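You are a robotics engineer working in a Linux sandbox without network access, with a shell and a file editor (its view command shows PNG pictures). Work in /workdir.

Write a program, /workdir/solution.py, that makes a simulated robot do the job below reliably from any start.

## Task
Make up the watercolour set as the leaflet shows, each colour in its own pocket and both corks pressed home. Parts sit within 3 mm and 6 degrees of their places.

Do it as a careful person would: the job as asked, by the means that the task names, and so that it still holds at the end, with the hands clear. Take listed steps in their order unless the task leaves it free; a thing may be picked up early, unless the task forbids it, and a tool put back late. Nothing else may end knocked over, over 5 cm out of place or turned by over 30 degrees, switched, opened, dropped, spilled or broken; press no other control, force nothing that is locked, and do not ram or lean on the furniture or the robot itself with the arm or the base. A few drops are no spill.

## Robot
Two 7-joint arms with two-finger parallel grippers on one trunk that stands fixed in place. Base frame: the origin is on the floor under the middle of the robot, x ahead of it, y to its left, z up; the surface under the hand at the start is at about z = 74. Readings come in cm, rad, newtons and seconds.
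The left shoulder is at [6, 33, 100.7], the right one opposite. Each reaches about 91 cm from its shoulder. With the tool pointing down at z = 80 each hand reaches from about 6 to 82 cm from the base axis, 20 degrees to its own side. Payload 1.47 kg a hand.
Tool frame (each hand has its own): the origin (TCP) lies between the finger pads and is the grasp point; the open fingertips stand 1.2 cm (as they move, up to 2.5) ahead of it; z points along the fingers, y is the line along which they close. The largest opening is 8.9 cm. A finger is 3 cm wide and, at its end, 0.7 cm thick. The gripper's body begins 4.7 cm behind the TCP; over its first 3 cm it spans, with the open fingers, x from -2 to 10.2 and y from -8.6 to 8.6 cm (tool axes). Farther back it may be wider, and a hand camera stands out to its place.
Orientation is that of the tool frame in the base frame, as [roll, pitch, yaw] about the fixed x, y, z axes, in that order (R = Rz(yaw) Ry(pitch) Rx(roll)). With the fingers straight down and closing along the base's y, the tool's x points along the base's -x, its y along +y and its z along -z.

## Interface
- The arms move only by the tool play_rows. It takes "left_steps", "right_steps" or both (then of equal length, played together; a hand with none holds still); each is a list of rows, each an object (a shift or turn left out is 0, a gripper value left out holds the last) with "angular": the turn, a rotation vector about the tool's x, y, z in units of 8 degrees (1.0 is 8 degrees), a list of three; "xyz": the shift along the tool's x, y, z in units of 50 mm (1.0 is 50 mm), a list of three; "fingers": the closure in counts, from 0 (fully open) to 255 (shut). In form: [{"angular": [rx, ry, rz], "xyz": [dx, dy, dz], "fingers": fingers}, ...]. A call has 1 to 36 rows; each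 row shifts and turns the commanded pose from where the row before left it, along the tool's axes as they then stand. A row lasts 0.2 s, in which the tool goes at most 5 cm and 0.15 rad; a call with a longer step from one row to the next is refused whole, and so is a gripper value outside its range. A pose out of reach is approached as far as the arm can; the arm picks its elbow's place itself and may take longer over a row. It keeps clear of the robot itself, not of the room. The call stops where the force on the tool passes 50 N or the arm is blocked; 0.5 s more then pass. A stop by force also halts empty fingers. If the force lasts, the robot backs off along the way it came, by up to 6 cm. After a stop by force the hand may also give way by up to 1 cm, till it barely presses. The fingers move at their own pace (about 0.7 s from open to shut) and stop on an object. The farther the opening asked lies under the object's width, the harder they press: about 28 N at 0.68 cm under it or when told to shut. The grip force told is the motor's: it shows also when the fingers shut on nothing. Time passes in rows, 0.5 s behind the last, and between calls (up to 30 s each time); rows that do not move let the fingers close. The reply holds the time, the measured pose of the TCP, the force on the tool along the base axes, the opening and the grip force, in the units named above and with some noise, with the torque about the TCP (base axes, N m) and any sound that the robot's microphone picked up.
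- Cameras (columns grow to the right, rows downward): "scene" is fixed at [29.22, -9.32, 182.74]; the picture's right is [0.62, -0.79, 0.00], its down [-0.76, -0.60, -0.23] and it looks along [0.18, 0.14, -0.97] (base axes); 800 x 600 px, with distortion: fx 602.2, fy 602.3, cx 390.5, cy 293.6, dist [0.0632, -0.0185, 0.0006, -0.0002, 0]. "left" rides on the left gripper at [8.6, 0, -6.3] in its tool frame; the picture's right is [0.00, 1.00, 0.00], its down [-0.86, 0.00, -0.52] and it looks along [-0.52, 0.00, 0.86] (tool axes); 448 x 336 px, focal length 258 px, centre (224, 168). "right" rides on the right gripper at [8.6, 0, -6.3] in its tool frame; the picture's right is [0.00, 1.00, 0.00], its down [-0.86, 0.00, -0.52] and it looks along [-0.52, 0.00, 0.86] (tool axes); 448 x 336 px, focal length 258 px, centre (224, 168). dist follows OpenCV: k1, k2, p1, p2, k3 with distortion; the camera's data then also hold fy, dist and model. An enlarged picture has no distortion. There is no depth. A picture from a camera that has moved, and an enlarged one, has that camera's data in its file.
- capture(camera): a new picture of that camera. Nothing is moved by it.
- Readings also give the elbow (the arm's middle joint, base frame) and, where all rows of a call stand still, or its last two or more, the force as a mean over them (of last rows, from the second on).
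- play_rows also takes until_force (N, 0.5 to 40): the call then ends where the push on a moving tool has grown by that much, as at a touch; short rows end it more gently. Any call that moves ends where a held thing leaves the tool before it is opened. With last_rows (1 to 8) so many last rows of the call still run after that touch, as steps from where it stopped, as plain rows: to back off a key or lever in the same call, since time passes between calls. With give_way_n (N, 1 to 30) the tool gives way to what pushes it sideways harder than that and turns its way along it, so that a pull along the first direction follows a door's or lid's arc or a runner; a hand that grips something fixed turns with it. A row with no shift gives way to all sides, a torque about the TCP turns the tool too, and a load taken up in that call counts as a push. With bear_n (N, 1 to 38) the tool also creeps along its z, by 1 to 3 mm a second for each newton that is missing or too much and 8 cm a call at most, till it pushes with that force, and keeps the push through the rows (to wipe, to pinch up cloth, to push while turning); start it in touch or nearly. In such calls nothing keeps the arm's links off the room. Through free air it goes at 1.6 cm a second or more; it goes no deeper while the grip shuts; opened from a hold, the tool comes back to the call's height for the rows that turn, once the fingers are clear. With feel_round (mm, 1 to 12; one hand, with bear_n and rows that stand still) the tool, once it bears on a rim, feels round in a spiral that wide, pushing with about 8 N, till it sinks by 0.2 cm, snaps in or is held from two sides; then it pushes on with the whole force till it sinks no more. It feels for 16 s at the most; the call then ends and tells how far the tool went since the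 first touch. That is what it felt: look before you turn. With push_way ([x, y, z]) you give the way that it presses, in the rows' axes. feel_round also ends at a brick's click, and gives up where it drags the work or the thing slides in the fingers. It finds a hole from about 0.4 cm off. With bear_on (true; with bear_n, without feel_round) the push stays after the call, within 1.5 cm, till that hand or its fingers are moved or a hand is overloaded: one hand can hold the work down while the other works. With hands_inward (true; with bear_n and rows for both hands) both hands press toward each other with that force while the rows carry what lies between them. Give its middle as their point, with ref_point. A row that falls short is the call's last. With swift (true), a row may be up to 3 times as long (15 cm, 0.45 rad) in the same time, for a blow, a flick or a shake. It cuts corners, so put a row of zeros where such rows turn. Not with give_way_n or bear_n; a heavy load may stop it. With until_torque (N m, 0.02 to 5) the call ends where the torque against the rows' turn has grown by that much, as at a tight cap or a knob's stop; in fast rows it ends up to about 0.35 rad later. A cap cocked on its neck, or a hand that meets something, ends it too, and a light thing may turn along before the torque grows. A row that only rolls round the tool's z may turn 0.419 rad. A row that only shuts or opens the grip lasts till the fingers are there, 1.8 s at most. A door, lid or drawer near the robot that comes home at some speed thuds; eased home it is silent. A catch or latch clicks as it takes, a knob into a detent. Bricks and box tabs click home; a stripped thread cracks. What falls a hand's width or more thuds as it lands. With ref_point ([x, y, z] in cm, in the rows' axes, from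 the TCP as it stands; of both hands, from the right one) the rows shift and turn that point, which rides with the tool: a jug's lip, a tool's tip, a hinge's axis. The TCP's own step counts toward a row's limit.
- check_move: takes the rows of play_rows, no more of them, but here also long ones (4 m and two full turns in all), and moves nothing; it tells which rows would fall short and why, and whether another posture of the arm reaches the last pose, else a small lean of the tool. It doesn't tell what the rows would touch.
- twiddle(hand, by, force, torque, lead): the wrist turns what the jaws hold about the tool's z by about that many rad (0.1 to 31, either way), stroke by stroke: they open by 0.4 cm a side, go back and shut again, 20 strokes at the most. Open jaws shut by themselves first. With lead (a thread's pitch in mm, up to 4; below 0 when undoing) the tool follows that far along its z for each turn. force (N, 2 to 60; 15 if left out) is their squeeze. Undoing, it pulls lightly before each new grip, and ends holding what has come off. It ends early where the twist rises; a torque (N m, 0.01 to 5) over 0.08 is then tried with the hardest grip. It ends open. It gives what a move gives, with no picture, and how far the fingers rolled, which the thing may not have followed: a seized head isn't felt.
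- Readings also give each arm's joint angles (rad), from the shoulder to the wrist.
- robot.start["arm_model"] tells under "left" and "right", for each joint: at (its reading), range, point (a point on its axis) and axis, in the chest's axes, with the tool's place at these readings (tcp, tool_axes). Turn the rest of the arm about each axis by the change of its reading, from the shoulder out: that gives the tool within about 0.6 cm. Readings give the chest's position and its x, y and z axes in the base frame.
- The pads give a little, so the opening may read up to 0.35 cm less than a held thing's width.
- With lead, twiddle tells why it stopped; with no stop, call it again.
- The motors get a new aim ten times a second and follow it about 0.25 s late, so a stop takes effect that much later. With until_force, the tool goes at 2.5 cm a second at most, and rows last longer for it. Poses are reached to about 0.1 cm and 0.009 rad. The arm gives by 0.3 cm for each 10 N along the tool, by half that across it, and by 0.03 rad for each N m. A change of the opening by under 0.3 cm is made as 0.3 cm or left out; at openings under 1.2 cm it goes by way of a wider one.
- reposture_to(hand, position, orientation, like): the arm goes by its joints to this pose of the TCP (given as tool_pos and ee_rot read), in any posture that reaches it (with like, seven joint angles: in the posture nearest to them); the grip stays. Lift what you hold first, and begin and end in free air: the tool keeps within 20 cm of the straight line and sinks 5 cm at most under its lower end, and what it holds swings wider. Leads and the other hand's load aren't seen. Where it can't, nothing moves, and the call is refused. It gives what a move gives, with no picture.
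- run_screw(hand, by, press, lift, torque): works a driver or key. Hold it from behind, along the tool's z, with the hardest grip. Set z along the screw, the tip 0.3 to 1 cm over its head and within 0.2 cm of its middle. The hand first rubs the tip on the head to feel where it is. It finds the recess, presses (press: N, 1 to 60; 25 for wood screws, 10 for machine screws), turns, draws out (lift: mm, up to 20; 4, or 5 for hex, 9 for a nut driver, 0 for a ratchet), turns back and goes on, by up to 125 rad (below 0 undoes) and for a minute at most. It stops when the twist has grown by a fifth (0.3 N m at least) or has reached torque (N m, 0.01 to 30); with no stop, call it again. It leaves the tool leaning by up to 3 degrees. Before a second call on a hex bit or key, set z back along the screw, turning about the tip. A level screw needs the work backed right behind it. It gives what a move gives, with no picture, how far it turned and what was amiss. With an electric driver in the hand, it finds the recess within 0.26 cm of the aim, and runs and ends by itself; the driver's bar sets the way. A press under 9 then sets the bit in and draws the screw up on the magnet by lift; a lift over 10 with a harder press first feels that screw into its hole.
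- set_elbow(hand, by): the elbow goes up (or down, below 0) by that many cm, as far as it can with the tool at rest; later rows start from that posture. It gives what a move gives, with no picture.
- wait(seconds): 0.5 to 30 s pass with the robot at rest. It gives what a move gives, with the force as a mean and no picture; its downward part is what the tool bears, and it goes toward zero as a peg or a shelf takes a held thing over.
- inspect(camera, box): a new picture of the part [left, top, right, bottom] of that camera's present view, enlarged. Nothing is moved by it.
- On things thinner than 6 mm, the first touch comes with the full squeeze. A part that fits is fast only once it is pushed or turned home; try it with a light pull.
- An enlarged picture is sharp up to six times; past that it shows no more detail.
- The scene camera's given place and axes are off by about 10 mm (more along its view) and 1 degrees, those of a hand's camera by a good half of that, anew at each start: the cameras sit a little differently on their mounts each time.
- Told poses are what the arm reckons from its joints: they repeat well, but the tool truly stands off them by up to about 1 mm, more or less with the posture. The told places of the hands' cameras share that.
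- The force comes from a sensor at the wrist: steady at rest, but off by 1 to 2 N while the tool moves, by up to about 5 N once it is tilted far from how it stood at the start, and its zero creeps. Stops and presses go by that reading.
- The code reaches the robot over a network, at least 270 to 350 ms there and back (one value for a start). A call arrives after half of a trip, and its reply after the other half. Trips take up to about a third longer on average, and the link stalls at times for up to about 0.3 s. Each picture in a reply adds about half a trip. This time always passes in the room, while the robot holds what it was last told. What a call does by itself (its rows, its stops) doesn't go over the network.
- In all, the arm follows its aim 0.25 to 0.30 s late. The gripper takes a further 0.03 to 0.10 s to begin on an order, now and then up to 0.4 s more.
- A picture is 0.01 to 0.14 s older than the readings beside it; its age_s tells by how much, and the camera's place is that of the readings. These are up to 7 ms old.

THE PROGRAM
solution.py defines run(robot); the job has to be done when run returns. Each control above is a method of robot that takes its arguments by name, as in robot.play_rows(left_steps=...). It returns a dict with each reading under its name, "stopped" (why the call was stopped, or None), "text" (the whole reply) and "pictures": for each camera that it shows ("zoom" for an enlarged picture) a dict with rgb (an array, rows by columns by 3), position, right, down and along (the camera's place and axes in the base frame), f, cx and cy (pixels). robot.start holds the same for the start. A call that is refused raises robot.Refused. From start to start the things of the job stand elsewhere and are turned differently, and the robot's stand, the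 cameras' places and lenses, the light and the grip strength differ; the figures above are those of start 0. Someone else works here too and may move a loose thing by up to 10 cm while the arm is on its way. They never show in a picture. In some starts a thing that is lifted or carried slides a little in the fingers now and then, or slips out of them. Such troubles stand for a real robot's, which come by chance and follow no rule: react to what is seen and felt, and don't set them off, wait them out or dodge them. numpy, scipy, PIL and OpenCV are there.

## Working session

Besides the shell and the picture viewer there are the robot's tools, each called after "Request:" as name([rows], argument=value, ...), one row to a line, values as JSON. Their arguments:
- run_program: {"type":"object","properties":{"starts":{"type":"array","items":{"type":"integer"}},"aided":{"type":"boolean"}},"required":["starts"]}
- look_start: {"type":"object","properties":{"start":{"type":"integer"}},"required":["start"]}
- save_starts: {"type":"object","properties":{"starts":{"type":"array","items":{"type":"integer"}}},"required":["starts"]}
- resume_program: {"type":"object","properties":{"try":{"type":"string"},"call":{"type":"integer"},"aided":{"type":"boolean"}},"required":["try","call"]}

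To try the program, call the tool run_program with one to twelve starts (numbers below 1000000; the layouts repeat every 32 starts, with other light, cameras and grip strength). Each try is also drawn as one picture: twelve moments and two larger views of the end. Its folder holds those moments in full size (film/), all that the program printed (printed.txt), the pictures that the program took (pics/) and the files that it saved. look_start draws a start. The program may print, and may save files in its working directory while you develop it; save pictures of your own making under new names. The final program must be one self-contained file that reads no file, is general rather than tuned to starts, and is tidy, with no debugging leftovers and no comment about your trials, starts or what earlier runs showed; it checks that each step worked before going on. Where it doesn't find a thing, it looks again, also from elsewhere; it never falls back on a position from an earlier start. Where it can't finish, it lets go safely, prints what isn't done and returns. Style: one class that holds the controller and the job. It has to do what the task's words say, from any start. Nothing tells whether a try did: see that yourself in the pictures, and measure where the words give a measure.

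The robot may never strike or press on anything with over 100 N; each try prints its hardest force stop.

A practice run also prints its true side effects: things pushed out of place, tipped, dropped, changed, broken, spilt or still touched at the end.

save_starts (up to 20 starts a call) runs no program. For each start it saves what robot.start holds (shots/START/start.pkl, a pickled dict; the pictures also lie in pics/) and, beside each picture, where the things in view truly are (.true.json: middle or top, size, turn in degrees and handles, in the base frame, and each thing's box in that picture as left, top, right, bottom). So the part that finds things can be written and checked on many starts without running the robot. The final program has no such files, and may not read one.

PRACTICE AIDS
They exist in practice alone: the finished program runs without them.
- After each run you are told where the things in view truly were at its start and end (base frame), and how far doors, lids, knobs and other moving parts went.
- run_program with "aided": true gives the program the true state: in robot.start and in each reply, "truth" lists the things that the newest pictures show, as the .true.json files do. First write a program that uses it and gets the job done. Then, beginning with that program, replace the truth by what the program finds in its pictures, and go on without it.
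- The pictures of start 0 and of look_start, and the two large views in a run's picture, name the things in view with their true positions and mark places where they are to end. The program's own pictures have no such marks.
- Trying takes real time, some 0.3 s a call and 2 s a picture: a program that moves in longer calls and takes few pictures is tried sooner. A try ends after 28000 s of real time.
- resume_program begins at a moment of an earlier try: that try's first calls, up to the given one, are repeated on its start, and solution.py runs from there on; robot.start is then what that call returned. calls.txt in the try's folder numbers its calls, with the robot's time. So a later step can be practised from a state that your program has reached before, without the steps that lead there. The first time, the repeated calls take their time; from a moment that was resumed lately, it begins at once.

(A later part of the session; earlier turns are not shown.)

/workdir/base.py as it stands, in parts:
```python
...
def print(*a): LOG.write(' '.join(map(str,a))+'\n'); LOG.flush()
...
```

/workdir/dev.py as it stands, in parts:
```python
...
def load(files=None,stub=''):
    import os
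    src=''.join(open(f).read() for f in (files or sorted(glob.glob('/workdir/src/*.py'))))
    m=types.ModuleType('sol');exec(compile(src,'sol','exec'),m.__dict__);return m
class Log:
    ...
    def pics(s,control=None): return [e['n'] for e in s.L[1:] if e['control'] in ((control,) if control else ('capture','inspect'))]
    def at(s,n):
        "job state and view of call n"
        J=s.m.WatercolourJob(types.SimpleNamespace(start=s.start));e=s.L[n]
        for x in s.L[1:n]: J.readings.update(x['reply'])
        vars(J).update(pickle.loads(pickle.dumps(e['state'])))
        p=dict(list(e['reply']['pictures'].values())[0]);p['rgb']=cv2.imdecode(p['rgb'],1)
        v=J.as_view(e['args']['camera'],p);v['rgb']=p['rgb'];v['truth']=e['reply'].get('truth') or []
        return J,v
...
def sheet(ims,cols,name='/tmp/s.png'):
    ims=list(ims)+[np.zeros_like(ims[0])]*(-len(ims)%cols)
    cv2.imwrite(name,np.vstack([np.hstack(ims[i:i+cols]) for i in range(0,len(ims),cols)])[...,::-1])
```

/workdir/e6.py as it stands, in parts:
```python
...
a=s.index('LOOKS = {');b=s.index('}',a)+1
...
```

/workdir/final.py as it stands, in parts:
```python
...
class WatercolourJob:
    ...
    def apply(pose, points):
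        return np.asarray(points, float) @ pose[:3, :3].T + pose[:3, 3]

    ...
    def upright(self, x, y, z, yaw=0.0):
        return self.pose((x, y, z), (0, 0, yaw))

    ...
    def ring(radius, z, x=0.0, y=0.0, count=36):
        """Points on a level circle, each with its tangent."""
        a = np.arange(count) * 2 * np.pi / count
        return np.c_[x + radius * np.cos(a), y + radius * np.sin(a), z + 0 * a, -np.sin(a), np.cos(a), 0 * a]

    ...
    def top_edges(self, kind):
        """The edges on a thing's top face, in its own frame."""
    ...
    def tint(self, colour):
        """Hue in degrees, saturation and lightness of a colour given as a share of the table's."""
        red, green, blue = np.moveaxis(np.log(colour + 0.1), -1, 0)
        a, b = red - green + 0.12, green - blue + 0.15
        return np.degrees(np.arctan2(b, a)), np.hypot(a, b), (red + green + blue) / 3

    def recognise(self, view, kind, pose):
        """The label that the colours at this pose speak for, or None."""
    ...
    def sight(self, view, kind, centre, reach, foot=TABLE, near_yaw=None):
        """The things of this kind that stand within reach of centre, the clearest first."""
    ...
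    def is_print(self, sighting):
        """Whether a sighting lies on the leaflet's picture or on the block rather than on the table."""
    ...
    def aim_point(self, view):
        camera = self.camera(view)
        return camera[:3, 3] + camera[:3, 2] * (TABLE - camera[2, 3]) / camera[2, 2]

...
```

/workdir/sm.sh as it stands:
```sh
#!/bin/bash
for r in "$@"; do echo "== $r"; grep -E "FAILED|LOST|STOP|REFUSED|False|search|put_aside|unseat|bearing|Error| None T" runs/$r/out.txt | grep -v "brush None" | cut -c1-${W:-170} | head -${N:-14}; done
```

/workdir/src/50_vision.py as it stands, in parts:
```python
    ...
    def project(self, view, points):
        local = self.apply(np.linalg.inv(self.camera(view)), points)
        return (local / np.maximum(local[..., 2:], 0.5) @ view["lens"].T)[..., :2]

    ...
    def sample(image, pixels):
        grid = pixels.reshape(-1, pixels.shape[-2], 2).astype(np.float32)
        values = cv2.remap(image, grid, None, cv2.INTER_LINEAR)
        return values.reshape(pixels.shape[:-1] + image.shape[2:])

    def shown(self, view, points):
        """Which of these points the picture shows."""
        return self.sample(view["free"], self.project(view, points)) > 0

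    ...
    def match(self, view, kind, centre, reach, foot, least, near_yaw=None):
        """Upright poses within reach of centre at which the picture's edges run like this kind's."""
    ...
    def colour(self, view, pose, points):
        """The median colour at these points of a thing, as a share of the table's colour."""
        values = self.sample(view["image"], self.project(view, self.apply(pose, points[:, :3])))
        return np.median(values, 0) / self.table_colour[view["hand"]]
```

View /tmp/s.png

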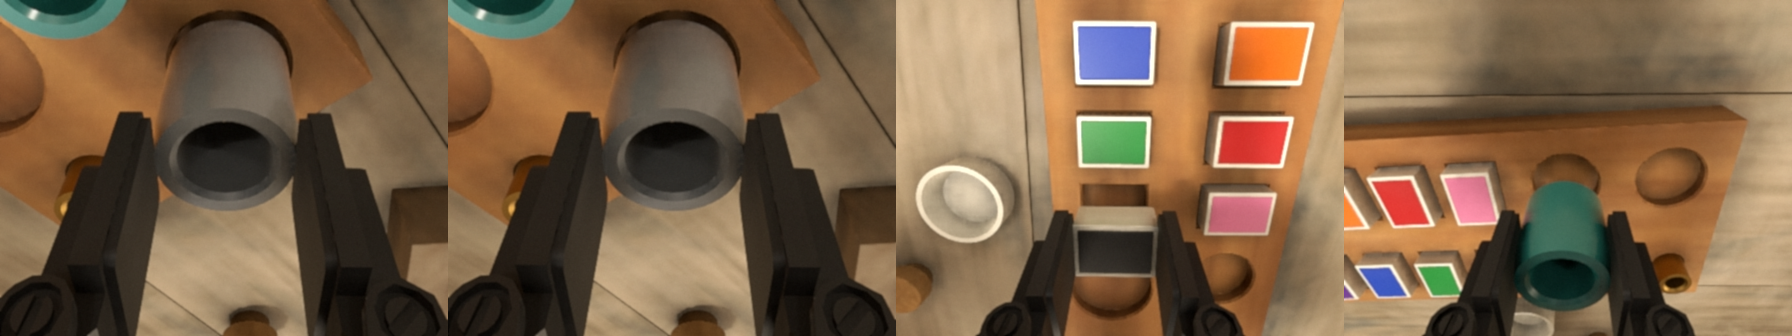

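Request:
run_program(starts=[72,1072,1008,1074,1080,1002,1015,1090,1045,1054,1032,1093])

```text
start 72: the program ran to its end; ended at 597 s after 290 calls; force stops 0; side effects: none; picture: runs/027_start72/film.png
truly, at the start (base frame, cm): beech paint block middle [59.7, -1.7, 76.1], turned -178.0 degrees; yellow paint pan middle [43.3, 12.2, 74.9], turned 52.0 degrees; orange paint pan middle [45.3, 24.2, 74.9], turned -59.0 degrees; red paint pan middle [64.3, 13.2, 74.9], turned -25.0 degrees; pink paint pan middle [48.9, 55.1, 74.9], turned 73.0 degrees; purple paint pan middle [54.5, 26.1, 74.9], turned -138.0 degrees; blue paint pan middle [50.2, 15.4, 74.9], turned 85.0 degrees; green paint pan middle [59.5, 49.9, 74.9], turned -115.0 degrees; black paint pan middle [60.4, 26.9, 74.9], turned -87.0 degrees; teal water jar middle [57.5, -35.6, 76.0], turned -123.0 degrees; grey water jar middle [90.8, -11.6, 76.0], turned 26.0 degrees; mixing dish middle [53.9, -25.0, 74.9], turned -26.0 degrees; wash brush middle [66.8, -15.6, 80.9], turned -66.0 degrees; cork stopper middle [67.4, -29.3, 75.0], turned -114.0 degrees; cork stopper middle [43.1, -19.4, 75.0], turned -108.0 degrees; drilled brush block middle [66.8, -15.6, 75.5], turned -66.0 degrees
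truly, at the end (base frame, cm): beech paint block middle [59.7, -1.7, 76.1], turned -178.0 degrees; yellow paint pan middle [71.5, -4.6, 76.7], turned 2.0 degrees; orange paint pan middle [67.5, -4.8, 76.7], turned -178.0 degrees; red paint pan middle [63.5, -4.9, 76.7], turned 3.0 degrees; pink paint pan middle [59.5, -5.1, 76.7], turned 3.0 degrees; purple paint pan middle [71.2, 2.2, 76.7], turned -177.0 degrees; blue paint pan middle [67.2, 2.0, 76.7], turned -178.0 degrees; green paint pan middle [63.2, 1.8, 76.7], turned -177.0 degrees; black paint pan middle [59.2, 1.7, 76.7], turned 3.0 degrees; teal water jar middle [54.3, -5.5, 77.8], turned -91.0 degrees; grey water jar middle [48.3, -5.7, 77.8], turned 18.0 degrees; mixing dish middle [53.2, 1.7, 76.7], turned 16.0 degrees; wash brush middle [47.2, 1.4, 82.1], turned -42.0 degrees; cork stopper middle [54.3, -5.5, 80.0], turned -88.0 degrees; cork stopper middle [48.3, -5.7, 80.0], turned -95.0 degrees
The set is made up.

start 1072: the program ran to its end; ended at 656 s after 296 calls; force stops 0; side effects: none; picture: runs/027_start1072/film.png
truly, at the start (base frame, cm): beech paint block middle [63.3, -10.3, 76.1], turned 88.0 degrees; yellow paint pan middle [43.7, 17.5, 74.9], turned -49.0 degrees; orange paint pan middle [62.0, 10.3, 74.9], turned -53.0 degrees; red paint pan middle [54.9, 14.0, 74.9], turned 145.0 degrees; pink paint pan middle [71.1, 11.5, 74.9], turned 39.0 degrees; purple paint pan middle [47.6, -14.3, 74.9], turned 120.0 degrees; blue paint pan middle [54.8, 24.4, 74.9], turned -145.0 degrees; green paint pan middle [47.3, 2.0, 74.9], turned 152.0 degrees; black paint pan middle [72.1, 19.1, 74.9], turned 1.0 degrees; teal water jar middle [53.4, -45.8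, 76.0], turned -10.0 degrees; grey water jar middle [55.5, -34.5, 76.0], turned -106.0 degrees; mixing dish middle [47.9, -23.6, 74.9], turned -162.0 degrees; wash brush middle [77.8, -35.4, 80.9], turned -71.0 degrees; cork stopper middle [62.4, -29.6, 75.0], turned -79.0 degrees; cork stopper middle [62.2, -47.1, 75.0], turned -36.0 degrees
truly, at the end (base frame, cm): beech paint block middle [63.4, -10.3, 76.1], turned 88.0 degrees; yellow paint pan middle [59.6, -21.8, 76.7], turned -91.0 degrees; orange paint pan middle [59.8, -17.8, 76.7], turned -92.0 degrees; red paint pan middle [59.9, -13.8, 76.7], turned -91.0 degrees; pink paint pan middle [60.0, -9.8, 76.7], turned -92.0 degrees; purple paint pan middle [66.5, -22.0, 76.7], turned 88.0 degrees; blue paint pan middle [66.6, -18.0, 76.7], turned -92.0 degrees; green paint pan middle [66.7, -14.0, 76.7], turned -92.0 degrees; black paint pan middle [66.8, -10.0, 76.7], turned -90.0 degrees; teal water jar middle [59.9, -4.6, 77.8], turned 63.0 degrees; grey water jar middle [60.1, 1.4, 77.8], turned -57.0 degrees; mixing dish middle [67.2, -4.0, 76.7], turned -119.0 degrees; wash brush middle [67.3, 2.0, 82.1], turned -39.0 degrees; cork stopper middle [60.1, 1.4, 80.0], turned -95.0 degrees; cork stopper middle [59.9, -4.6, 80.0], turned 6.0 degrees; drilled brush block middle [77.8, -35.4, 75.5], turned -71.0 degrees
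The set is made up.

start 1008: the program ran to its end; ended at 648 s after 306 calls; force stops 0; side effects: none; picture: runs/027_start1008/film.png
truly, at the start (base frame, cm): beech paint block middle [63.3, -10.3, 76.1], turned 88.0 degrees; yellow paint pan middle [43.7, 17.5, 74.9], turned -49.0 degrees; orange paint pan middle [62.0, 10.3, 74.9], turned -53.0 degrees; red paint pan middle [54.9, 14.0, 74.9], turned 145.0 degrees; pink paint pan middle [71.1, 11.5, 74.9], turned 39.0 degrees; purple paint pan middle [47.6, -14.3, 74.9], turned 120.0 degrees; blue paint pan middle [54.8, 24.4, 74.9], turned -145.0 degrees; green paint pan middle [47.3, 2.0, 74.9], turned 152.0 degrees; black paint pan middle [72.1, 19.1, 74.9], turned 1.0 degrees; teal water jar middle [53.4, -45.8, 76.0], turned -10.0 degrees; grey water jar middle [55.5, -34.5, 76.0], turned -106.0 degrees; mixing dish middle [47.9, -23.6, 74.9], turned -162.0 degrees; wash brush middle [77.8, -35.4, 80.9], turned -71.0 degrees; cork stopper middle [62.4, -29.6, 75.0], turned -79.0 degrees; cork stopper middle [62.2, -47.1, 75.0], turned -36.0 degrees; drilled brush block middle [77.8, -35.4, 75.5], turned -71.0 degrees
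truly, at the end (base frame, cm): beech paint block middle [63.4, -10.3, 76.1], turned 88.0 degrees; yellow paint pan middle [59.7, -21.8, 76.7], turned -92.0 degrees; orange paint pan middle [59.8, -17.8, 76.7], turned -92.0 degrees; red paint pan middle [59.9, -13.9, 76.7], turned -91.0 degrees; pink paint pan middle [60.0, -9.8, 76.7], turned -92.0 degrees; purple paint pan middle [66.4, -22.0, 76.7], turned 88.0 degrees; blue paint pan middle [66.5, -18.1, 76.7], turned -92.0 degrees; green paint pan middle [66.7, -14.0, 76.7], turned -91.0 degrees; black paint pan middle [66.8, -10.0, 76.7], turned -92.0 degrees; teal water jar middle [59.9, -4.6, 77.8], turned 63.0 degrees; grey water jar middle [60.1, 1.4, 77.8], turned -56.0 degrees; mixing dish middle [67.2, -4.0, 76.7], turned -119.0 degrees; wash brush middle [77.8, -35.4, 80.9], turned -71.0 degrees; cork stopper middle [60.1, 1.4, 80.0], turned -95.0 degrees; cork stopper middle [59.9, -4.6, 80.0], turned 7.0 degrees; drilled brush block middle [77.8, -35.4, 75.5], turned -71.0 degrees
Not done: brush

start 1074: the program ran to its end; ended at 553 s after 266 calls; force stops 0; side effects: none; picture: runs/027_start1074/film.png
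truly, at the start (base frame, cm): beech paint block middle [69.4, 6.6, 76.1], turned -90.0 degrees; yellow paint pan middle [56.0, 13.2, 74.9], turned 76.0 degrees; orange paint pan middle [48.8, 39.0, 74.9], turned 46.0 degrees; red paint pan middle [63.5, 29.5, 74.9], turned -101.0 degrees; pink paint pan middle [55.5, 25.0, 74.9], turned 78.0 degrees; purple paint pan middle [49.9, 2.7, 74.9], turned 52.0 degrees; blue paint pan middle [48.5, 15.8, 74.9], turned 88.0 degrees; green paint pan middle [74.0, 26.2, 74.9], turned -62.0 degrees; black paint pan middle [55.0, 38.2, 74.9], turned -168.0 degrees; teal water jar middle [54.5, -4.7, 76.0], turned 78.0 degrees; grey water jar middle [62.1, -29.4, 76.0], turned -101.0 degrees; mixing dish middle [58.7, -15.9, 74.9], turned 138.0 degrees; wash brush middle [69.5, -20.4, 80.9], turned -92.0 degrees; cork stopper middle [88.2, -20.7, 75.0], turned 142.0 degrees; cork stopper middle [71.3, -27.6, 75.0], turned -88.0 degrees; drilled brush block middle [69.5, -20.4, 75.5], turned -92.0 degrees
truly, at the end (base frame, cm): beech paint block middle [69.5, 6.6, 76.1], turned -90.0 degrees; yellow paint pan middle [73.0, 18.1, 76.7], turned 90.0 degrees; orange paint pan middle [73.0, 14.1, 76.7], turned -91.0 degrees; red paint pan middle [72.9, 10.1, 76.7], turned 90.0 degrees; pink paint pan middle [72.9, 6.1, 76.7], turned -91.0 degrees; purple paint pan middle [66.2, 18.2, 76.7], turned 90.0 degrees; blue paint pan middle [66.2, 14.1, 76.7], turned 90.0 degrees; green paint pan middle [66.1, 10.2, 76.7], turned -90.0 degrees; black paint pan middle [66.1, 6.2, 76.7], turned 90.0 degrees; teal water jar middle [73.1, 0.9, 77.8], turned 106.0 degrees; grey water jar middle [73.0, -5.0, 77.8], turned -68.0 degrees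; mixing dish middle [65.9, 0.2, 76.7], turned 165.0 degrees; wash brush middle [65.8, -5.8, 82.1], turned -79.0 degrees; cork stopper middle [73.0, -5.0, 80.0], turned 157.0 degrees; cork stopper middle [73.1, 0.9, 80.0], turned -125.0 degrees
The set is made up.

start 1080: the program ran to its end; ended at 524 s after 263 calls; force stops 0; side effects: none; picture: runs/027_start1080/film.png
truly, at the start (base frame, cm): beech paint block middle [57.0, -15.7, 76.1], turned 11.0 degrees; yellow paint pan middle [62.6, 8.9, 74.9], turned 127.0 degrees; orange paint pan middle [51.2, 17.0, 74.9], turned 54.0 degrees; red paint pan middle [60.9, 16.6, 74.9], turned 16.0 degrees; pink paint pan middle [55.8, 32.6, 74.9], turned -32.0 degrees; purple paint pan middle [64.2, -0.4, 74.9], turned 48.0 degrees; blue paint pan middle [52.6, 3.7, 74.9], turned 7.0 degrees; green paint pan middle [69.6, 22.1, 74.9], turned 78.0 degrees; black paint pan middle [50.7, 30.6, 74.9], turned -2.0 degrees; teal water jar middle [77.4, -26.9, 76.0], turned -30.0 degrees; grey water jar middle [69.0, -42.0, 76.0], turned 6.0 degrees; mixing dish middle [60.0, -45.9, 74.9], turned 47.0 degrees; wash brush middle [60.5, -31.1, 80.9], turned -99.0 degrees; cork stopper middle [49.5, -32.0, 75.0], turned 74.0 degrees; cork stopper middle [80.7, -37.5, 75.0], turned -164.0 degrees; drilled brush block middle [60.5, -31.1, 75.5], turned -99.0 degrees
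truly, at the end (base frame, cm): beech paint block middle [57.1, -15.7, 76.1], turned 11.0 degrees; yellow paint pan middle [45.1, -14.6, 76.7], turned 11.0 degrees; orange paint pan middle [48.9, -13.9, 76.7], turned 11.0 degrees; red paint pan middle [52.9, -13.1, 76.7], turned 12.0 degrees; pink paint pan middle [56.8, -12.3, 76.7], turned 12.0 degrees; purple paint pan middle [46.4, -21.3, 76.7], turned 12.0 degrees; blue paint pan middle [50.4, -20.5, 76.7], turned 11.0 degrees; green paint pan middle [54.3, -19.7, 76.7], turned 11.0 degrees; black paint pan middle [58.1, -18.9, 76.7], turned 11.0 degrees; teal water jar middle [61.9, -11.0, 77.8], turned -13.0 degrees; grey water jar middle [67.8, -9.8, 77.8], turned 35.0 degrees; mixing dish middle [64.1, -18.0, 76.7], turned 28.0 degrees; wash brush middle [70.0, -16.7, 82.1], turned -87.0 degrees; cork stopper middle [61.9, -11.0, 80.0], turned 109.0 degrees; cork stopper middle [67.8, -9.8, 80.0], turned -140.0 degrees; drilled brush block middle [60.5, -31.1, 75.5], turned -99.0 degrees
The set is made up.

start 1002: the program ran to its end; ended at 548 s after 278 calls; force stops 0; side effects: none; picture: runs/027_start1002/film.png
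truly, at the start (base frame, cm): beech paint block middle [54.8, -11.9, 76.1], turned -86.0 degrees; yellow paint pan middle [37.6, 25.0, 74.9], turned -174.0 degrees; orange paint pan middle [41.0, 9.2, 74.9], turned -62.0 degrees; red paint pan middle [47.3, 25.9, 74.9], turned 43.0 degrees; pink paint pan middle [39.0, -4.1, 74.9], turned 31.0 degrees; purple paint pan middle [50.2, 36.8, 74.9], turned -156.0 degrees; blue paint pan middle [63.1, 27.2, 74.9], turned 106.0 degrees; green paint pan middle [72.5, 22.7, 74.9], turned -53.0 degrees; black paint pan middle [61.5, 15.0, 74.9], turned 74.0 degrees; teal water jar middle [73.1, -17.8, 76.0], turned -50.0 degrees; grey water jar middle [49.8, -39.7, 76.0], turned 152.0 degrees; mixing dish middle [79.1, -33.6, 74.9], turned 122.0 degrees; wash brush middle [60.2, -35.3, 80.9], turned -78.0 degrees; cork stopper middle [46.8, -48.5, 75.0], turned 177.0 degrees; cork stopper middle [41.9, -17.1, 75.0], turned -151.0 degrees; drilled brush block middle [60.2, -35.3, 75.5], turned -78.0 degrees
truly, at the end (base frame, cm): beech paint block middle [54.9, -11.9, 76.1], turned -85.0 degrees; yellow paint pan middle [57.4, -0.1, 76.7], turned 94.0 degrees; orange paint pan middle [57.7, -4.0, 76.7], turned -86.0 degrees; red paint pan middle [58.0, -8.0, 76.7], turned 95.0 degrees; pink paint pan middle [58.3, -12.0, 76.7], turned 94.0 degrees; purple paint pan middle [50.5, -0.6, 76.7], turned 94.0 degrees; blue paint pan middle [50.9, -4.6, 76.7], turned 95.0 degrees; green paint pan middle [51.2, -8.6, 76.7], turned -85.0 degrees; black paint pan middle [51.6, -12.5, 76.7], turned 95.0 degrees; teal water jar middle [58.9, -17.1, 77.8], turned -105.0 degrees; grey water jar middle [59.4, -23.1, 77.8], turned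 -144.0 degrees; mixing dish middle [51.8, -18.6, 76.7], turned -174.0 degrees; wash brush middle [52.3, -24.5, 82.1], turned -66.0 degrees; cork stopper middle [59.4, -23.1, 80.0], turned -153.0 degrees; cork stopper middle [58.9, -17.1, 80.0], turned -158.0 degrees; drilled brush block middle [60.2, -35.3, 75.5], turned -78.0 degrees
The set is made up.

start 1015: the program ran to its end; ended at 632 s after 309 calls; force stops 0; side effects: none; picture: runs/027_start1015/film.png
truly, at the start (base frame, cm): beech paint block middle [55.5, -18.2, 76.1], turned 3.0 degrees; yellow paint pan middle [48.6, 1.3, 74.9], turned 160.0 degrees; orange paint pan middle [56.2, -5.8, 74.9], turned -60.0 degrees; red paint pan middle [48.0, -5.6, 74.9], turned -64.0 degrees; pink paint pan middle [70.1, 4.2, 74.9], turned 84.0 degrees; purple paint pan middle [46.2, 12.2, 74.9], turned -115.0 degrees; blue paint pan middle [54.9, 1.1, 74.9], turned -59.0 degrees; green paint pan middle [36.9, 11.6, 74.9], turned 73.0 degrees; black paint pan middle [62.1, 23.8, 74.9], turned 99.0 degrees; teal water jar middle [41.8, -51.4, 76.0], turned -42.0 degrees; grey water jar middle [54.8, -30.3, 76.0], turned 15.0 degrees; mixing dish middle [61.0, -50.3, 74.9], turned 21.0 degrees; wash brush middle [66.4, -38.1, 80.9], turned -94.0 degrees; cork stopper middle [54.2, -46.7, 75.0], turned -10.0 degrees; cork stopper middle [41.3, -32.8, 75.0], turned 13.0 degrees; drilled brush block middle [66.4, -38.1, 75.5], turned -94.0 degrees
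truly, at the end (base frame, cm): beech paint block middle [55.5, -18.2, 76.1], turned 3.0 degrees; yellow paint pan middle [43.7, -15.3, 76.7], turned -177.0 degrees; orange paint pan middle [47.8, -15.2, 76.7], turned 3.0 degrees; red paint pan middle [51.7, -14.9, 76.7], turned 3.0 degrees; pink paint pan middle [55.8, -14.8, 76.7], turned -177.0 degrees; purple paint pan middle [44.1, -22.1, 76.7], turned -177.0 degrees; blue paint pan middle [48.1, -22.0, 76.7], turned 3.0 degrees; green paint pan middle [52.1, -21.7, 76.7], turned 3.0 degrees; black paint pan middle [56.1, -21.6, 76.7], turned -177.0 degrees; teal water jar middle [61.0, -14.3, 77.8], turned 4.0 degrees; grey water jar middle [67.0, -14.0, 77.8], turned 29.0 degrees; mixing dish middle [62.0, -21.5, 76.7], turned 4.0 degrees; wash brush middle [68.1, -21.2, 82.1], turned -79.0 degrees; cork stopper middle [61.0, -14.3, 80.0], turned 25.0 degrees; cork stopper middle [67.0, -14.0, 80.0], turned 29.0 degrees; drilled brush block middle [66.4, -38.1, 75.5], turned -94.0 degrees
The set is made up.

start 1090: the program ran to its end; ended at 561 s after 285 calls; force stops 0; side effects: none; picture: runs/027_start1090/film.png
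truly, at the start (base frame, cm): beech paint block middle [57.4, 4.3, 76.1], turned -176.0 degrees; yellow paint pan middle [45.4, 34.6, 74.9], turned -104.0 degrees; orange paint pan middle [63.8, 18.1, 74.9], turned -67.0 degrees; red paint pan middle [63.5, 30.2, 74.9], turned 151.0 degrees; pink paint pan middle [46.5, 21.3, 74.9], turned 9.0 degrees; purple paint pan middle [49.2, -9.5, 74.9], turned 57.0 degrees; blue paint pan middle [60.3, 37.8, 74.9], turned 113.0 degrees; green paint pan middle [40.9, 18.6, 74.9], turned 28.0 degrees; black paint pan middle [46.6, 48.4, 74.9], turned 173.0 degrees; teal water jar middle [52.5, -16.6, 76.0], turned 16.0 degrees; grey water jar middle [40.9, -15.2, 76.0], turned -135.0 degrees; mixing dish middle [61.7, -9.2, 74.9], turned -80.0 degrees; wash brush middle [61.0, -22.5, 80.9], turned -122.0 degrees; cork stopper middle [47.9, -45.4, 75.0], turned 131.0 degrees; cork stopper middle [70.0, -42.1, 75.0], turned -157.0 degrees; drilled brush block middle [61.0, -22.5, 75.5], turned -122.0 degrees
truly, at the end (base frame, cm): beech paint block middle [57.4, 4.3, 76.1], turned -176.0 degrees; yellow paint pan middle [69.3, 1.8, 76.7], turned -176.0 degrees; orange paint pan middle [65.3, 1.5, 76.7], turned 4.0 degrees; red paint pan middle [61.3, 1.2, 76.7], turned -176.0 degrees; pink paint pan middle [57.3, 0.9, 76.7], turned 4.0 degrees; purple paint pan middle [68.7, 8.5, 76.7], turned 4.0 degrees; blue paint pan middle [64.8, 8.2, 76.7], turned -176.0 degrees; green paint pan middle [60.8, 8.0, 76.7], turned 4.0 degrees; black paint pan middle [56.8, 7.7, 76.7], turned -176.0 degrees; teal water jar middle [52.1, 0.4, 77.8], turned 57.0 degrees; grey water jar middle [46.1, 0.0, 77.8], turned -120.0 degrees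; mixing dish middle [50.8, 7.5, 76.7], turned -46.0 degrees; wash brush middle [44.8, 7.1, 82.1], turned -87.0 degrees; cork stopper middle [46.1, 0.0, 80.0], turned -172.0 degrees; cork stopper middle [52.1, 0.4, 80.0], turned -114.0 degrees; drilled brush block middle [61.0, -22.5, 75.5], turned -122.0 degrees
The set is made up.

start 1045: the program ran to its end; ended at 657 s after 306 calls; force stops 0; side effects: none; picture: runs/027_start1045/film.png
truly, at the start (base frame, cm): beech paint block middle [68.6, -10.9, 76.1], turned -87.0 degrees; yellow paint pan middle [54.9, -5.1, 74.9], turned -122.0 degrees; orange paint pan middle [78.5, 21.3, 74.9], turned -63.0 degrees; red paint pan middle [61.8, 9.8, 74.9], turned 120.0 degrees; pink paint pan middle [52.3, 37.0, 74.9], turned -80.0 degrees; purple paint pan middle [47.4, 22.1, 74.9], turned -41.0 degrees; blue paint pan middle [65.4, 28.7, 74.9], turned 83.0 degrees; green paint pan middle [82.2, 3.2, 74.9], turned 105.0 degrees; black paint pan middle [48.5, 27.9, 74.9], turned -117.0 degrees; teal water jar middle [63.3, -33.7, 76.0], turned -87.0 degrees; grey water jar middle [66.5, -48.0, 76.0], turned 167.0 degrees; mixing dish middle [55.9, -12.3, 74.9], turned 16.0 degrees; wash brush middle [74.9, -37.7, 80.9], turned -120.0 degrees; cork stopper middle [62.0, -39.1, 75.0], turned -93.0 degrees; cork stopper middle [50.6, -19.5, 75.0], turned 153.0 degrees; drilled brush block middle [74.9, -37.7, 75.5], turned -120.0 degrees
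truly, at the end (base frame, cm): beech paint block middle [68.7, -10.9, 76.1], turned -87.0 degrees; yellow paint pan middle [71.6, 0.8, 76.7], turned -87.0 degrees; orange paint pan middle [71.7, -3.1, 76.7], turned -87.0 degrees; red paint pan middle [71.9, -7.1, 76.7], turned 93.0 degrees; pink paint pan middle [72.1, -11.1, 76.7], turned -87.0 degrees; purple paint pan middle [64.7, 0.6, 76.7], turned -87.0 degrees; blue paint pan middle [65.0, -3.5, 76.7], turned -87.0 degrees; green paint pan middle [65.2, -7.5, 76.7], turned 93.0 degrees; black paint pan middle [65.4, -11.4, 76.7], turned -87.0 degrees; teal water jar middle [72.6, -16.3, 77.8], turned -133.0 degrees; grey water jar middle [72.9, -22.3, 77.8], turned -125.0 degrees; mixing dish middle [65.5, -17.4, 76.7], turned 49.0 degrees; wash brush middle [65.8, -23.4, 82.1], turned -108.0 degrees; cork stopper middle [72.6, -16.3, 80.0], turned -72.0 degrees; cork stopper middle [72.9, -22.3, 80.0], turned 145.0 degrees; drilled brush block middle [75.0, -37.7, 75.5], turned -120.0 degrees
The set is made up.

start 1054: the program ran to its end; ended at 539 s after 260 calls; force stops 0; side effects: none; picture: runs/027_start1054/film.png
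truly, at the start (base frame, cm): beech paint block middle [67.7, -9.8, 76.1], turned -93.0 degrees; yellow paint pan middle [53.2, -7.0, 74.9], turned -44.0 degrees; orange paint pan middle [62.4, 9.6, 74.9], turned -108.0 degrees; red paint pan middle [67.8, 30.0, 74.9], turned -151.0 degrees; pink paint pan middle [62.4, 15.5, 74.9], turned -94.0 degrees; purple paint pan middle [53.9, -14.9, 74.9], turned 154.0 degrees; blue paint pan middle [45.4, -13.5, 74.9], turned -1.0 degrees; green paint pan middle [77.2, 36.3, 74.9], turned 141.0 degrees; black paint pan middle [59.7, 29.2, 74.9], turned -93.0 degrees; teal water jar middle [81.9, -27.5, 76.0], turned -170.0 degrees; grey water jar middle [53.5, -24.4, 76.0], turned -17.0 degrees; mixing dish middle [72.5, -59.3, 74.9], turned 86.0 degrees; wash brush middle [61.6, -33.5, 80.9], turned -53.0 degrees; cork stopper middle [79.0, -16.6, 75.0], turned -168.0 degrees; cork stopper middle [52.2, -36.8, 75.0], turned -164.0 degrees; drilled brush block middle [61.6, -33.5, 75.5], turned -53.0 degrees
truly, at the end (base frame, cm): beech paint block middle [67.7, -9.8, 76.1], turned -93.0 degrees; yellow paint pan middle [71.8, 1.6, 76.7], turned -93.0 degrees; orange paint pan middle [71.5, -2.4, 76.7], turned -93.0 degrees; red paint pan middle [71.2, -6.3, 76.7], turned -93.0 degrees; pink paint pan middle [71.1, -10.4, 76.7], turned -93.0 degrees; purple paint pan middle [64.9, 1.9, 76.7], turned 87.0 degrees; blue paint pan middle [64.8, -2.0, 76.7], turned 87.0 degrees; green paint pan middle [64.5, -6.0, 76.7], turned 87.0 degrees; black paint pan middle [64.3, -10.1, 76.7], turned -93.0 degrees; teal water jar middle [71.1, -15.6, 77.8], turned -174.0 degrees; grey water jar middle [70.8, -21.6, 77.8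], turned 28.0 degrees; mixing dish middle [63.8, -16.0, 76.7], turned 150.0 degrees; wash brush middle [63.5, -22.0, 82.1], turned -42.0 degrees; cork stopper middle [70.8, -21.6, 80.0], turned -173.0 degrees; cork stopper middle [71.1, -15.6, 80.0], turned -145.0 degrees; drilled brush block middle [61.6, -33.5, 75.5], turned -53.0 degrees
The set is made up.

start 1032: the program ran to its end; ended at 619 s after 285 calls; force stops 0; side effects: none; picture: runs/027_start1032/film.png
truly, at the start (base frame, cm): beech paint block middle [59.7, -1.7, 76.1], turned -178.0 degrees; yellow paint pan middle [43.3, 12.2, 74.9], turned 52.0 degrees; orange paint pan middle [45.3, 24.2, 74.9], turned -59.0 degrees; red paint pan middle [64.3, 13.2, 74.9], turned -25.0 degrees; purple paint pan middle [54.5, 26.1, 74.9], turned -138.0 degrees; blue paint pan middle [50.2, 15.4, 74.9], turned 85.0 degrees; green paint pan middle [59.5, 49.9, 74.9], turned -115.0 degrees; black paint pan middle [60.4, 26.9, 74.9], turned -87.0 degrees; teal water jar middle [57.5, -35.6, 76.0], turned -123.0 degrees; grey water jar middle [90.8, -11.6, 76.0], turned 26.0 degrees; mixing dish middle [53.9, -25.0, 74.9], turned -26.0 degrees; wash brush middle [66.8, -15.6, 80.9], turned -66.0 degrees; cork stopper middle [67.4, -29.3, 75.0], turned -114.0 degrees; cork stopper middle [43.1, -19.4, 75.0], turned -108.0 degrees; drilled brush block middle [66.8, -15.6, 75.5], turned -66.0 degrees
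truly, at the end (base frame, cm): beech paint block middle [59.7, -1.7, 76.1], turned -178.0 degrees; yellow paint pan middle [71.5, -4.6, 76.7], turned 2.0 degrees; orange paint pan middle [67.4, -4.8, 76.7], turned -178.0 degrees; red paint pan middle [63.4, -5.0, 76.7], turned 2.0 degrees; pink paint pan middle [59.4, -5.1, 76.7], turned 2.0 degrees; purple paint pan middle [71.2, 2.2, 76.7], turned -178.0 degrees; blue paint pan middle [67.2, 2.0, 76.7], turned -178.0 degrees; green paint pan middle [63.2, 1.9, 76.7], turned -178.0 degrees; black paint pan middle [59.2, 1.7, 76.7], turned 2.0 degrees; teal water jar middle [54.3, -5.5, 77.8], turned -91.0 degrees; grey water jar middle [48.3, -5.7, 77.8], turned 4.0 degrees; mixing dish middle [53.2, 1.7, 76.7], turned 16.0 degrees; wash brush middle [47.2, 1.4, 82.1], turned -42.0 degrees; cork stopper middle [54.3, -5.5, 80.0], turned -88.0 degrees; cork stopper middle [48.3, -5.7, 80.0], turned -95.0 degrees
The set is made up.

start 1093: the program ran to its end; ended at 558 s after 285 calls; force stops 0; side effects: none; picture: runs/027_start1093/film.png
truly, at the start (base frame, cm): beech paint block middle [57.9, -7.5, 76.1], turned 87.0 degrees; yellow paint pan middle [44.5, -10.4, 74.9], turned -54.0 degrees; orange paint pan middle [37.6, 4.3, 74.9], turned -162.0 degrees; red paint pan middle [54.0, 13.0, 74.9], turned 46.0 degrees; pink paint pan middle [44.4, 1.1, 74.9], turned -78.0 degrees; purple paint pan middle [47.5, 29.9, 74.9], turned -75.0 degrees; blue paint pan middle [68.9, 26.9, 74.9], turned 110.0 degrees; green paint pan middle [44.1, 16.0, 74.9], turned 177.0 degrees; black paint pan middle [37.3, -6.7, 74.9], turned 104.0 degrees; teal water jar middle [49.4, -43.0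, 76.0], turned -89.0 degrees; grey water jar middle [44.9, -56.7, 76.0], turned -67.0 degrees; mixing dish middle [44.2, -28.0, 74.9], turned -2.0 degrees; wash brush middle [61.4, -39.8, 80.9], turned -80.0 degrees; cork stopper middle [58.8, -31.6, 75.0], turned 142.0 degrees; cork stopper middle [37.5, -14.2, 75.0], turned 153.0 degrees; drilled brush block middle [61.4, -39.8, 75.5], turned -80.0 degrees
truly, at the end (base frame, cm): beech paint block middle [57.9, -7.5, 76.1], turned 87.0 degrees; yellow paint pan middle [53.9, -18.9, 76.7], turned -93.0 degrees; orange paint pan middle [54.1, -14.9, 76.7], turned -93.0 degrees; red paint pan middle [54.3, -10.9, 76.7], turned 87.0 degrees; pink paint pan middle [54.6, -6.9, 76.7], turned -93.0 degrees; purple paint pan middle [60.6, -19.3, 76.7], turned -93.0 degrees; blue paint pan middle [60.9, -15.3, 76.7], turned 87.0 degrees; green paint pan middle [61.2, -11.3, 76.7], turned 87.0 degrees; black paint pan middle [61.3, -7.3, 76.7], turned 86.0 degrees; teal water jar middle [54.7, -1.7, 77.8], turned -29.0 degrees; grey water jar middle [55.0, 4.3, 77.8], turned 17.0 degrees; mixing dish middle [61.9, -1.3, 76.7], turned 35.0 degrees; wash brush middle [62.2, 4.7, 82.1], turned -40.0 degrees; cork stopper middle [54.7, -1.7, 80.0], turned -156.0 degrees; cork stopper middle [55.0, 4.3, 80.0], turned 158.0 degrees; drilled brush block middle [61.4, -39.8, 75.5], turned -80.0 degrees
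The set is made up.
```

```bash
cd /workdir && grep -nE "holder|brush|left \[|right \[" runs/027_start1008/out.txt | cut -c1-200 | head -30; tail -32 runs/027_start1008/out.txt | cut -c1-150 | grep -v observe; N=8 ./sm.sh 027_start{72,1072,1074,1080,1002,1015,1090,1045,1054,1032,1093} | grep -v "is_seated\|bearing"
```

```text
13:[63 146s]   search holder False
17:[63 146s] left [ 0.13 -0.11  0.45] [-0.9  -0.15  0.41] [152.97 123.68  93.66]
18:[63 146s] right [ 0.8  -0.54 -1.4 ] [ 0.22 -0.6   0.78] [150.63 119.12  84.95]
32:[63 146s] brush None 
33:[63 146s] holder None 
165:[283 593s] search holder False
177:[305 644s] search holder False
[249 521s] plan dish {cost:0.09 hand:right grasp:{turn:None tilt:0.00 height:0.95 ahead:0.00 width:5.20} play:1.40 heading:0.22 put_heading:0.97 goal:
[255 533s]   take dish True 5.16
[255 533s] pick dish True 5.16 (dish <0.00 0.00 3.18 y0.0 t0.0>)
[257 537s]   locate_load True [-0.09  0.01  3.2 ] (1.00 -0.00 0.00) <67.16 -4.11 79.03 y55.6 t0.2> 
[258 537s]   locate_block True <63.35 -10.38 73.97 y88.5 t0.1> 
[260 545s]   lower_in dish True -0.02
[263 548s]   locate_block True <63.35 -10.39 73.99 y88.4 t0.0> 
[263 548s] insert dish True 
[266 558s]     get_ready right (-1.84 0.47 1.82 1.75 -0.46 1.52 0.04)
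[283 593s] search holder False
[285 598s] locate_block True <63.36 -10.31 74.02 y88.5 t0.1> 
[285 598s] is_seated yellow pan False
[288 608s] locate_block True <63.35 -10.34 73.95 y88.4 t0.1> 
[305 644s] search holder False
[306 648s] cpu 49.71
== 027_start72
[46 109s]   search pink pan True
== 027_start1072
[127 285s]     holding LOST 4.39
[128 286s]   take blue pan False 4.39
[128 286s] pick blue pan False 4.39 None
[293 651s]   REFUSED reposture_to it found no way there; nothing moved
== 027_start1074
== 027_start1080
== 027_start1002
[61 138s]   search second cork True
== 027_start1015
[61 144s]   search teal jar True
[69 162s]   search yellow pan True
[69 162s] pick yellow pan False 8.84 None
[80 190s]   search yellow pan True
[80 190s] pick yellow pan False 8.88 None
== 027_start1090
[46 107s]   search black pan True
[66 144s]     holding LOST 4.40
[67 145s]   take orange pan False 4.40
[67 145s] pick orange pan False 4.40 None
== 027_start1045
[167 394s] pick green pan False 5.00 None
== 027_start1054
== 027_start1032
[46 111s]   search pink pan True
[199 449s]   search grey jar True
[199 449s] pick grey jar False 8.88 None
== 027_start1093
[61 140s]   search grey jar True
```

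```bash
cd /workdir && cat > t55.py <<'E'
from dev import *
import sys
m=load();G=Log(sys.argv[1],m);x,y,yaw=map(float,sys.argv[2:5]);ims=[]
last=G.at(G.pics()[-1])[0]
for n in G.pics('capture'):
    J,v=G.at(n);J.mount_error=last.mount_error;J.table_colour=last.table_colour
    P=J.upright(x,y,74,np.radians(yaw))
    if J.shown(v,J.apply(P,J.top_edges('holder')[:,:3])).mean()<.6: continue
    ms=J.match(v,'holder',(x,y),3,74,0.2)
    z=[J.tint(J.colour(v,P,J.ring(r,3.0))) for r in (2.2,.3)]
    s=J.sight(v,'holder',(x,y),3)
    print(n,v['hand'],[(round(a,2),p[:2,3]) for a,p in ms[:1]],np.array(z[0]),'d %.2f'%(z[1][2]-z[0][2]),J.recognise(v,'holder',P),[round(a['merit'],2) for a in s])
    c=J.project(v,J.apply(P,[(0,0,3)]))[0].astype(int);im=np.pad(v['rgb'],((90,90),(90,90),(0,0)))
    ims.append(cv2.resize(im[c[1]+30:c[1]+150,c[0]+30:c[0]+150],(220,220),interpolation=cv2.INTER_CUBIC))
sheet(ims[:16],8)
E
python3 t55.py 027_start1008 77.8 -35.4 -71
```

```text
15 right [(0.5, array([ 77.8, -35.4]))] [48.03  0.16  0.09] d -1.02 holder [np.float64(0.5)]
17 right [(0.57, array([ 77.8, -35.4]))] [48.78  0.19 -0.24] d -0.51 holder [np.float64(0.55)]
19 right [(0.48, array([ 77.95, -35.4 ]))] [47.05  0.17  0.  ] d -1.15 holder [np.float64(0.41)]
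59 right [(0.47, array([ 79.15, -34.95]))] [48.82  0.17  0.04] d -1.14 holder []
63 right [(0.51, array([ 77.95, -35.4 ]))] [45.54  0.17  0.1 ] d -0.76 holder [np.float64(0.46)]
268 right [(0.5, array([ 78.1, -35.4]))] [48.24  0.16  0.01] d -0.75 holder [np.float64(0.45)]
272 right [(0.47, array([ 77.8, -35.4]))] [46.69  0.2  -0.28] d -1.11 holder [np.float64(0.42)]
290 right [(0.5, array([ 78.1, -35.4]))] [44.63  0.16 -0.02] d -0.76 holder [np.float64(0.42)]
294 right [(0.49, array([ 77.95, -35.4 ]))] [45.7   0.19 -0.25] d -1.10 holder [np.float64(0.44)]
```

View /tmp/s.png

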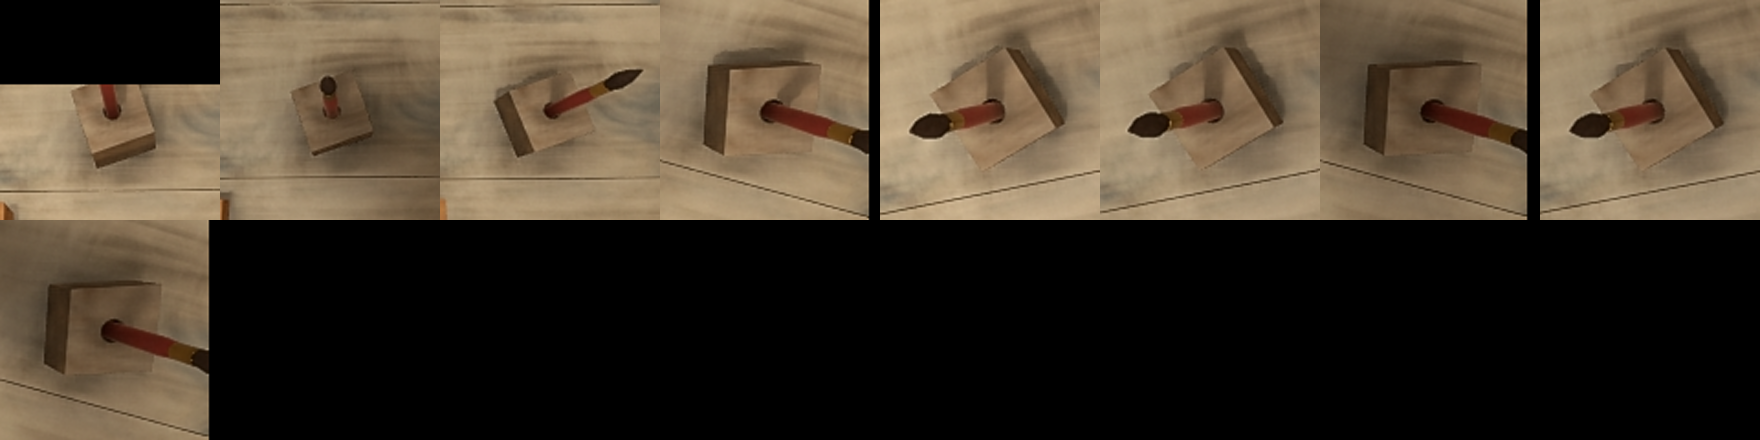

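```bash
cd /workdir && cat > t56.py <<'E'
from dev import *
import sys
m=load()
def holder(k):
    for kk in [k%32]+[j for j in range(1000,1100) if j%32==k%32]:
        for f in glob.glob(f'shots/{kk}/pics/*.true.json'):
            for t in json.load(open(f))['things']:
                if 'wash brush' in t['name'] or 'drilled' in t['name']: return np.array(t['centre'][:2])
def red(J,v,P):
    pts=J.apply(P,np.linspace(3.3,8.0,9)[:,None]*m.UP)
    h,s,l=J.tint(J.sample(v['image'],J.project(v,pts))/J.table_colour[v['hand']])
    return h,s,l
if __name__=='__main__':
  R=[]
  runs=[f.split('/')[1] for f in sorted(glob.glob('runs/*/log.pkl')) if int(f.split('/')[1][:3])>=19]
  for run in runs[int(sys.argv[1])::2]:
    G=Log(run,m);k=int(run.split('start')[1]);T=holder(k);ps=G.pics('capture');late=G.at(ps[30])[0]
    for n in ps[:18]:
        J,v=G.at(n);J.table_colour=late.table_colour;J.block=late.block;J.leaflet=late.leaflet
        if n>20: J.mount_error=late.mount_error
        for sc,P in J.match(v,'holder',J.aim_point(v),36,74,0.3)[:60]:
            if J.is_print(dict(label='holder',view=v,pose=P)): continue
            R.append((k,n,sc,np.linalg.norm(P[:2,3]-T),J.recognise(v,'holder',P) is not None,red(J,v,P)))
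  pickle.dump(R,open(f'/tmp/h{sys.argv[1]}.pkl','wb'))
E
python3 t56.py 0 & python3 t56.py 1; wait; python3 - <<'E'
import pickle,numpy as np
np.set_printoptions(suppress=True,precision=2,linewidth=200)
R=pickle.load(open('/tmp/h0.pkl','rb'))+pickle.load(open('/tmp/h1.pkl','rb'))
k,n,sc,d,rec=[np.array([r[i] for r in R]) for i in range(5)];H=np.array([r[5] for r in R])
true=(d<1.5)&(n<20)|(d<.7);false=d>4
print(len(R),true.sum(),'rec',rec[true].mean(),'score',np.percentile(sc[true],[0,5,25,50]))
print('hue',np.percentile(H[true,0],[5,15,50,85,95]),'sat',np.percentile(H[true,1],[5,15,50,85,95]),'l',np.percentile(H[true,2],[5,50,95]))
for hw in (15,20,25):
  f=((abs(H[:,0]-12)<hw)&(H[:,1]>.3)).mean(1)
  print(hw,'true',np.percentile(f[true],[2,5,10,25,50]),'false',np.histogram(f[false&rec],[0,.1,.3,.5,.7,1.1])[0],'near',np.histogram(f[~true&~false&rec],[0,.1,.3,.5,.7,1.1])[0])
f=((abs(H[:,0]-12)<20)&(H[:,1]>.3)).mean(1)
print('false top',np.sort(sc[false&rec])[-8:],np.sort((sc+.25*f)[false&rec])[-8:],'near',np.sort((sc+.25*f)[~true&~false&rec])[-8:])
print([(int(a),round(float(sc[true&(k==a)].max()),2)) for a in np.unique(k)])
E
```

```text
11073 207 rec 0.9420289855072463 score [0.31 0.36 0.46 0.56]
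hue [14.63 17.26 22.21 51.34 53.25] sat [0.19 0.2  0.73 0.83 0.88] l [-2.3  -0.82 -0.49]
15 true [0.   0.   0.11 0.56 0.78] false [805  11   8   6   5] near [13  1  1  2  3]
20 true [0.   0.   0.11 0.67 0.89] false [797  14  11   7   6] near [12  2  0  3  3]
25 true [0.   0.   0.11 0.67 0.89] false [786  24  12   7   6] near [12  2  0  2  4]
false top [0.51 0.51 0.51 0.54 0.54 0.55 0.66 0.75] [0.56 0.58 0.59 0.6  0.61 0.62 0.66 0.75] near [0.49 0.52 0.59 0.61 0.71 0.72 0.79 0.86]
[(14, 0.66), (15, 0.69), (19, 0.6), (26, 0.65), (46, 0.62), (47, 0.7), (48, 0.56), (51, 0.59), (52, 0.72), (54, 0.51), (55, 0.69), (56, 0.68), (65, 0.74), (68, 0.7), (69, 0.61), (72, 0.75), (73, 0.61), (75, 0.69), (81, 0.64), (82, 0.79), (85, 0.71), (91, 0.75), (93, 0.69), (95, 0.5), (1002, 0.65), (1008, 0.51), (1015, 0.71), (1032, 0.74), (1045, 0.67), (1054, 0.64), (1072, 0.55), (1074, 0.7), (1080, 0.7), (1090, 0.77), (1093, 0.65)]
```

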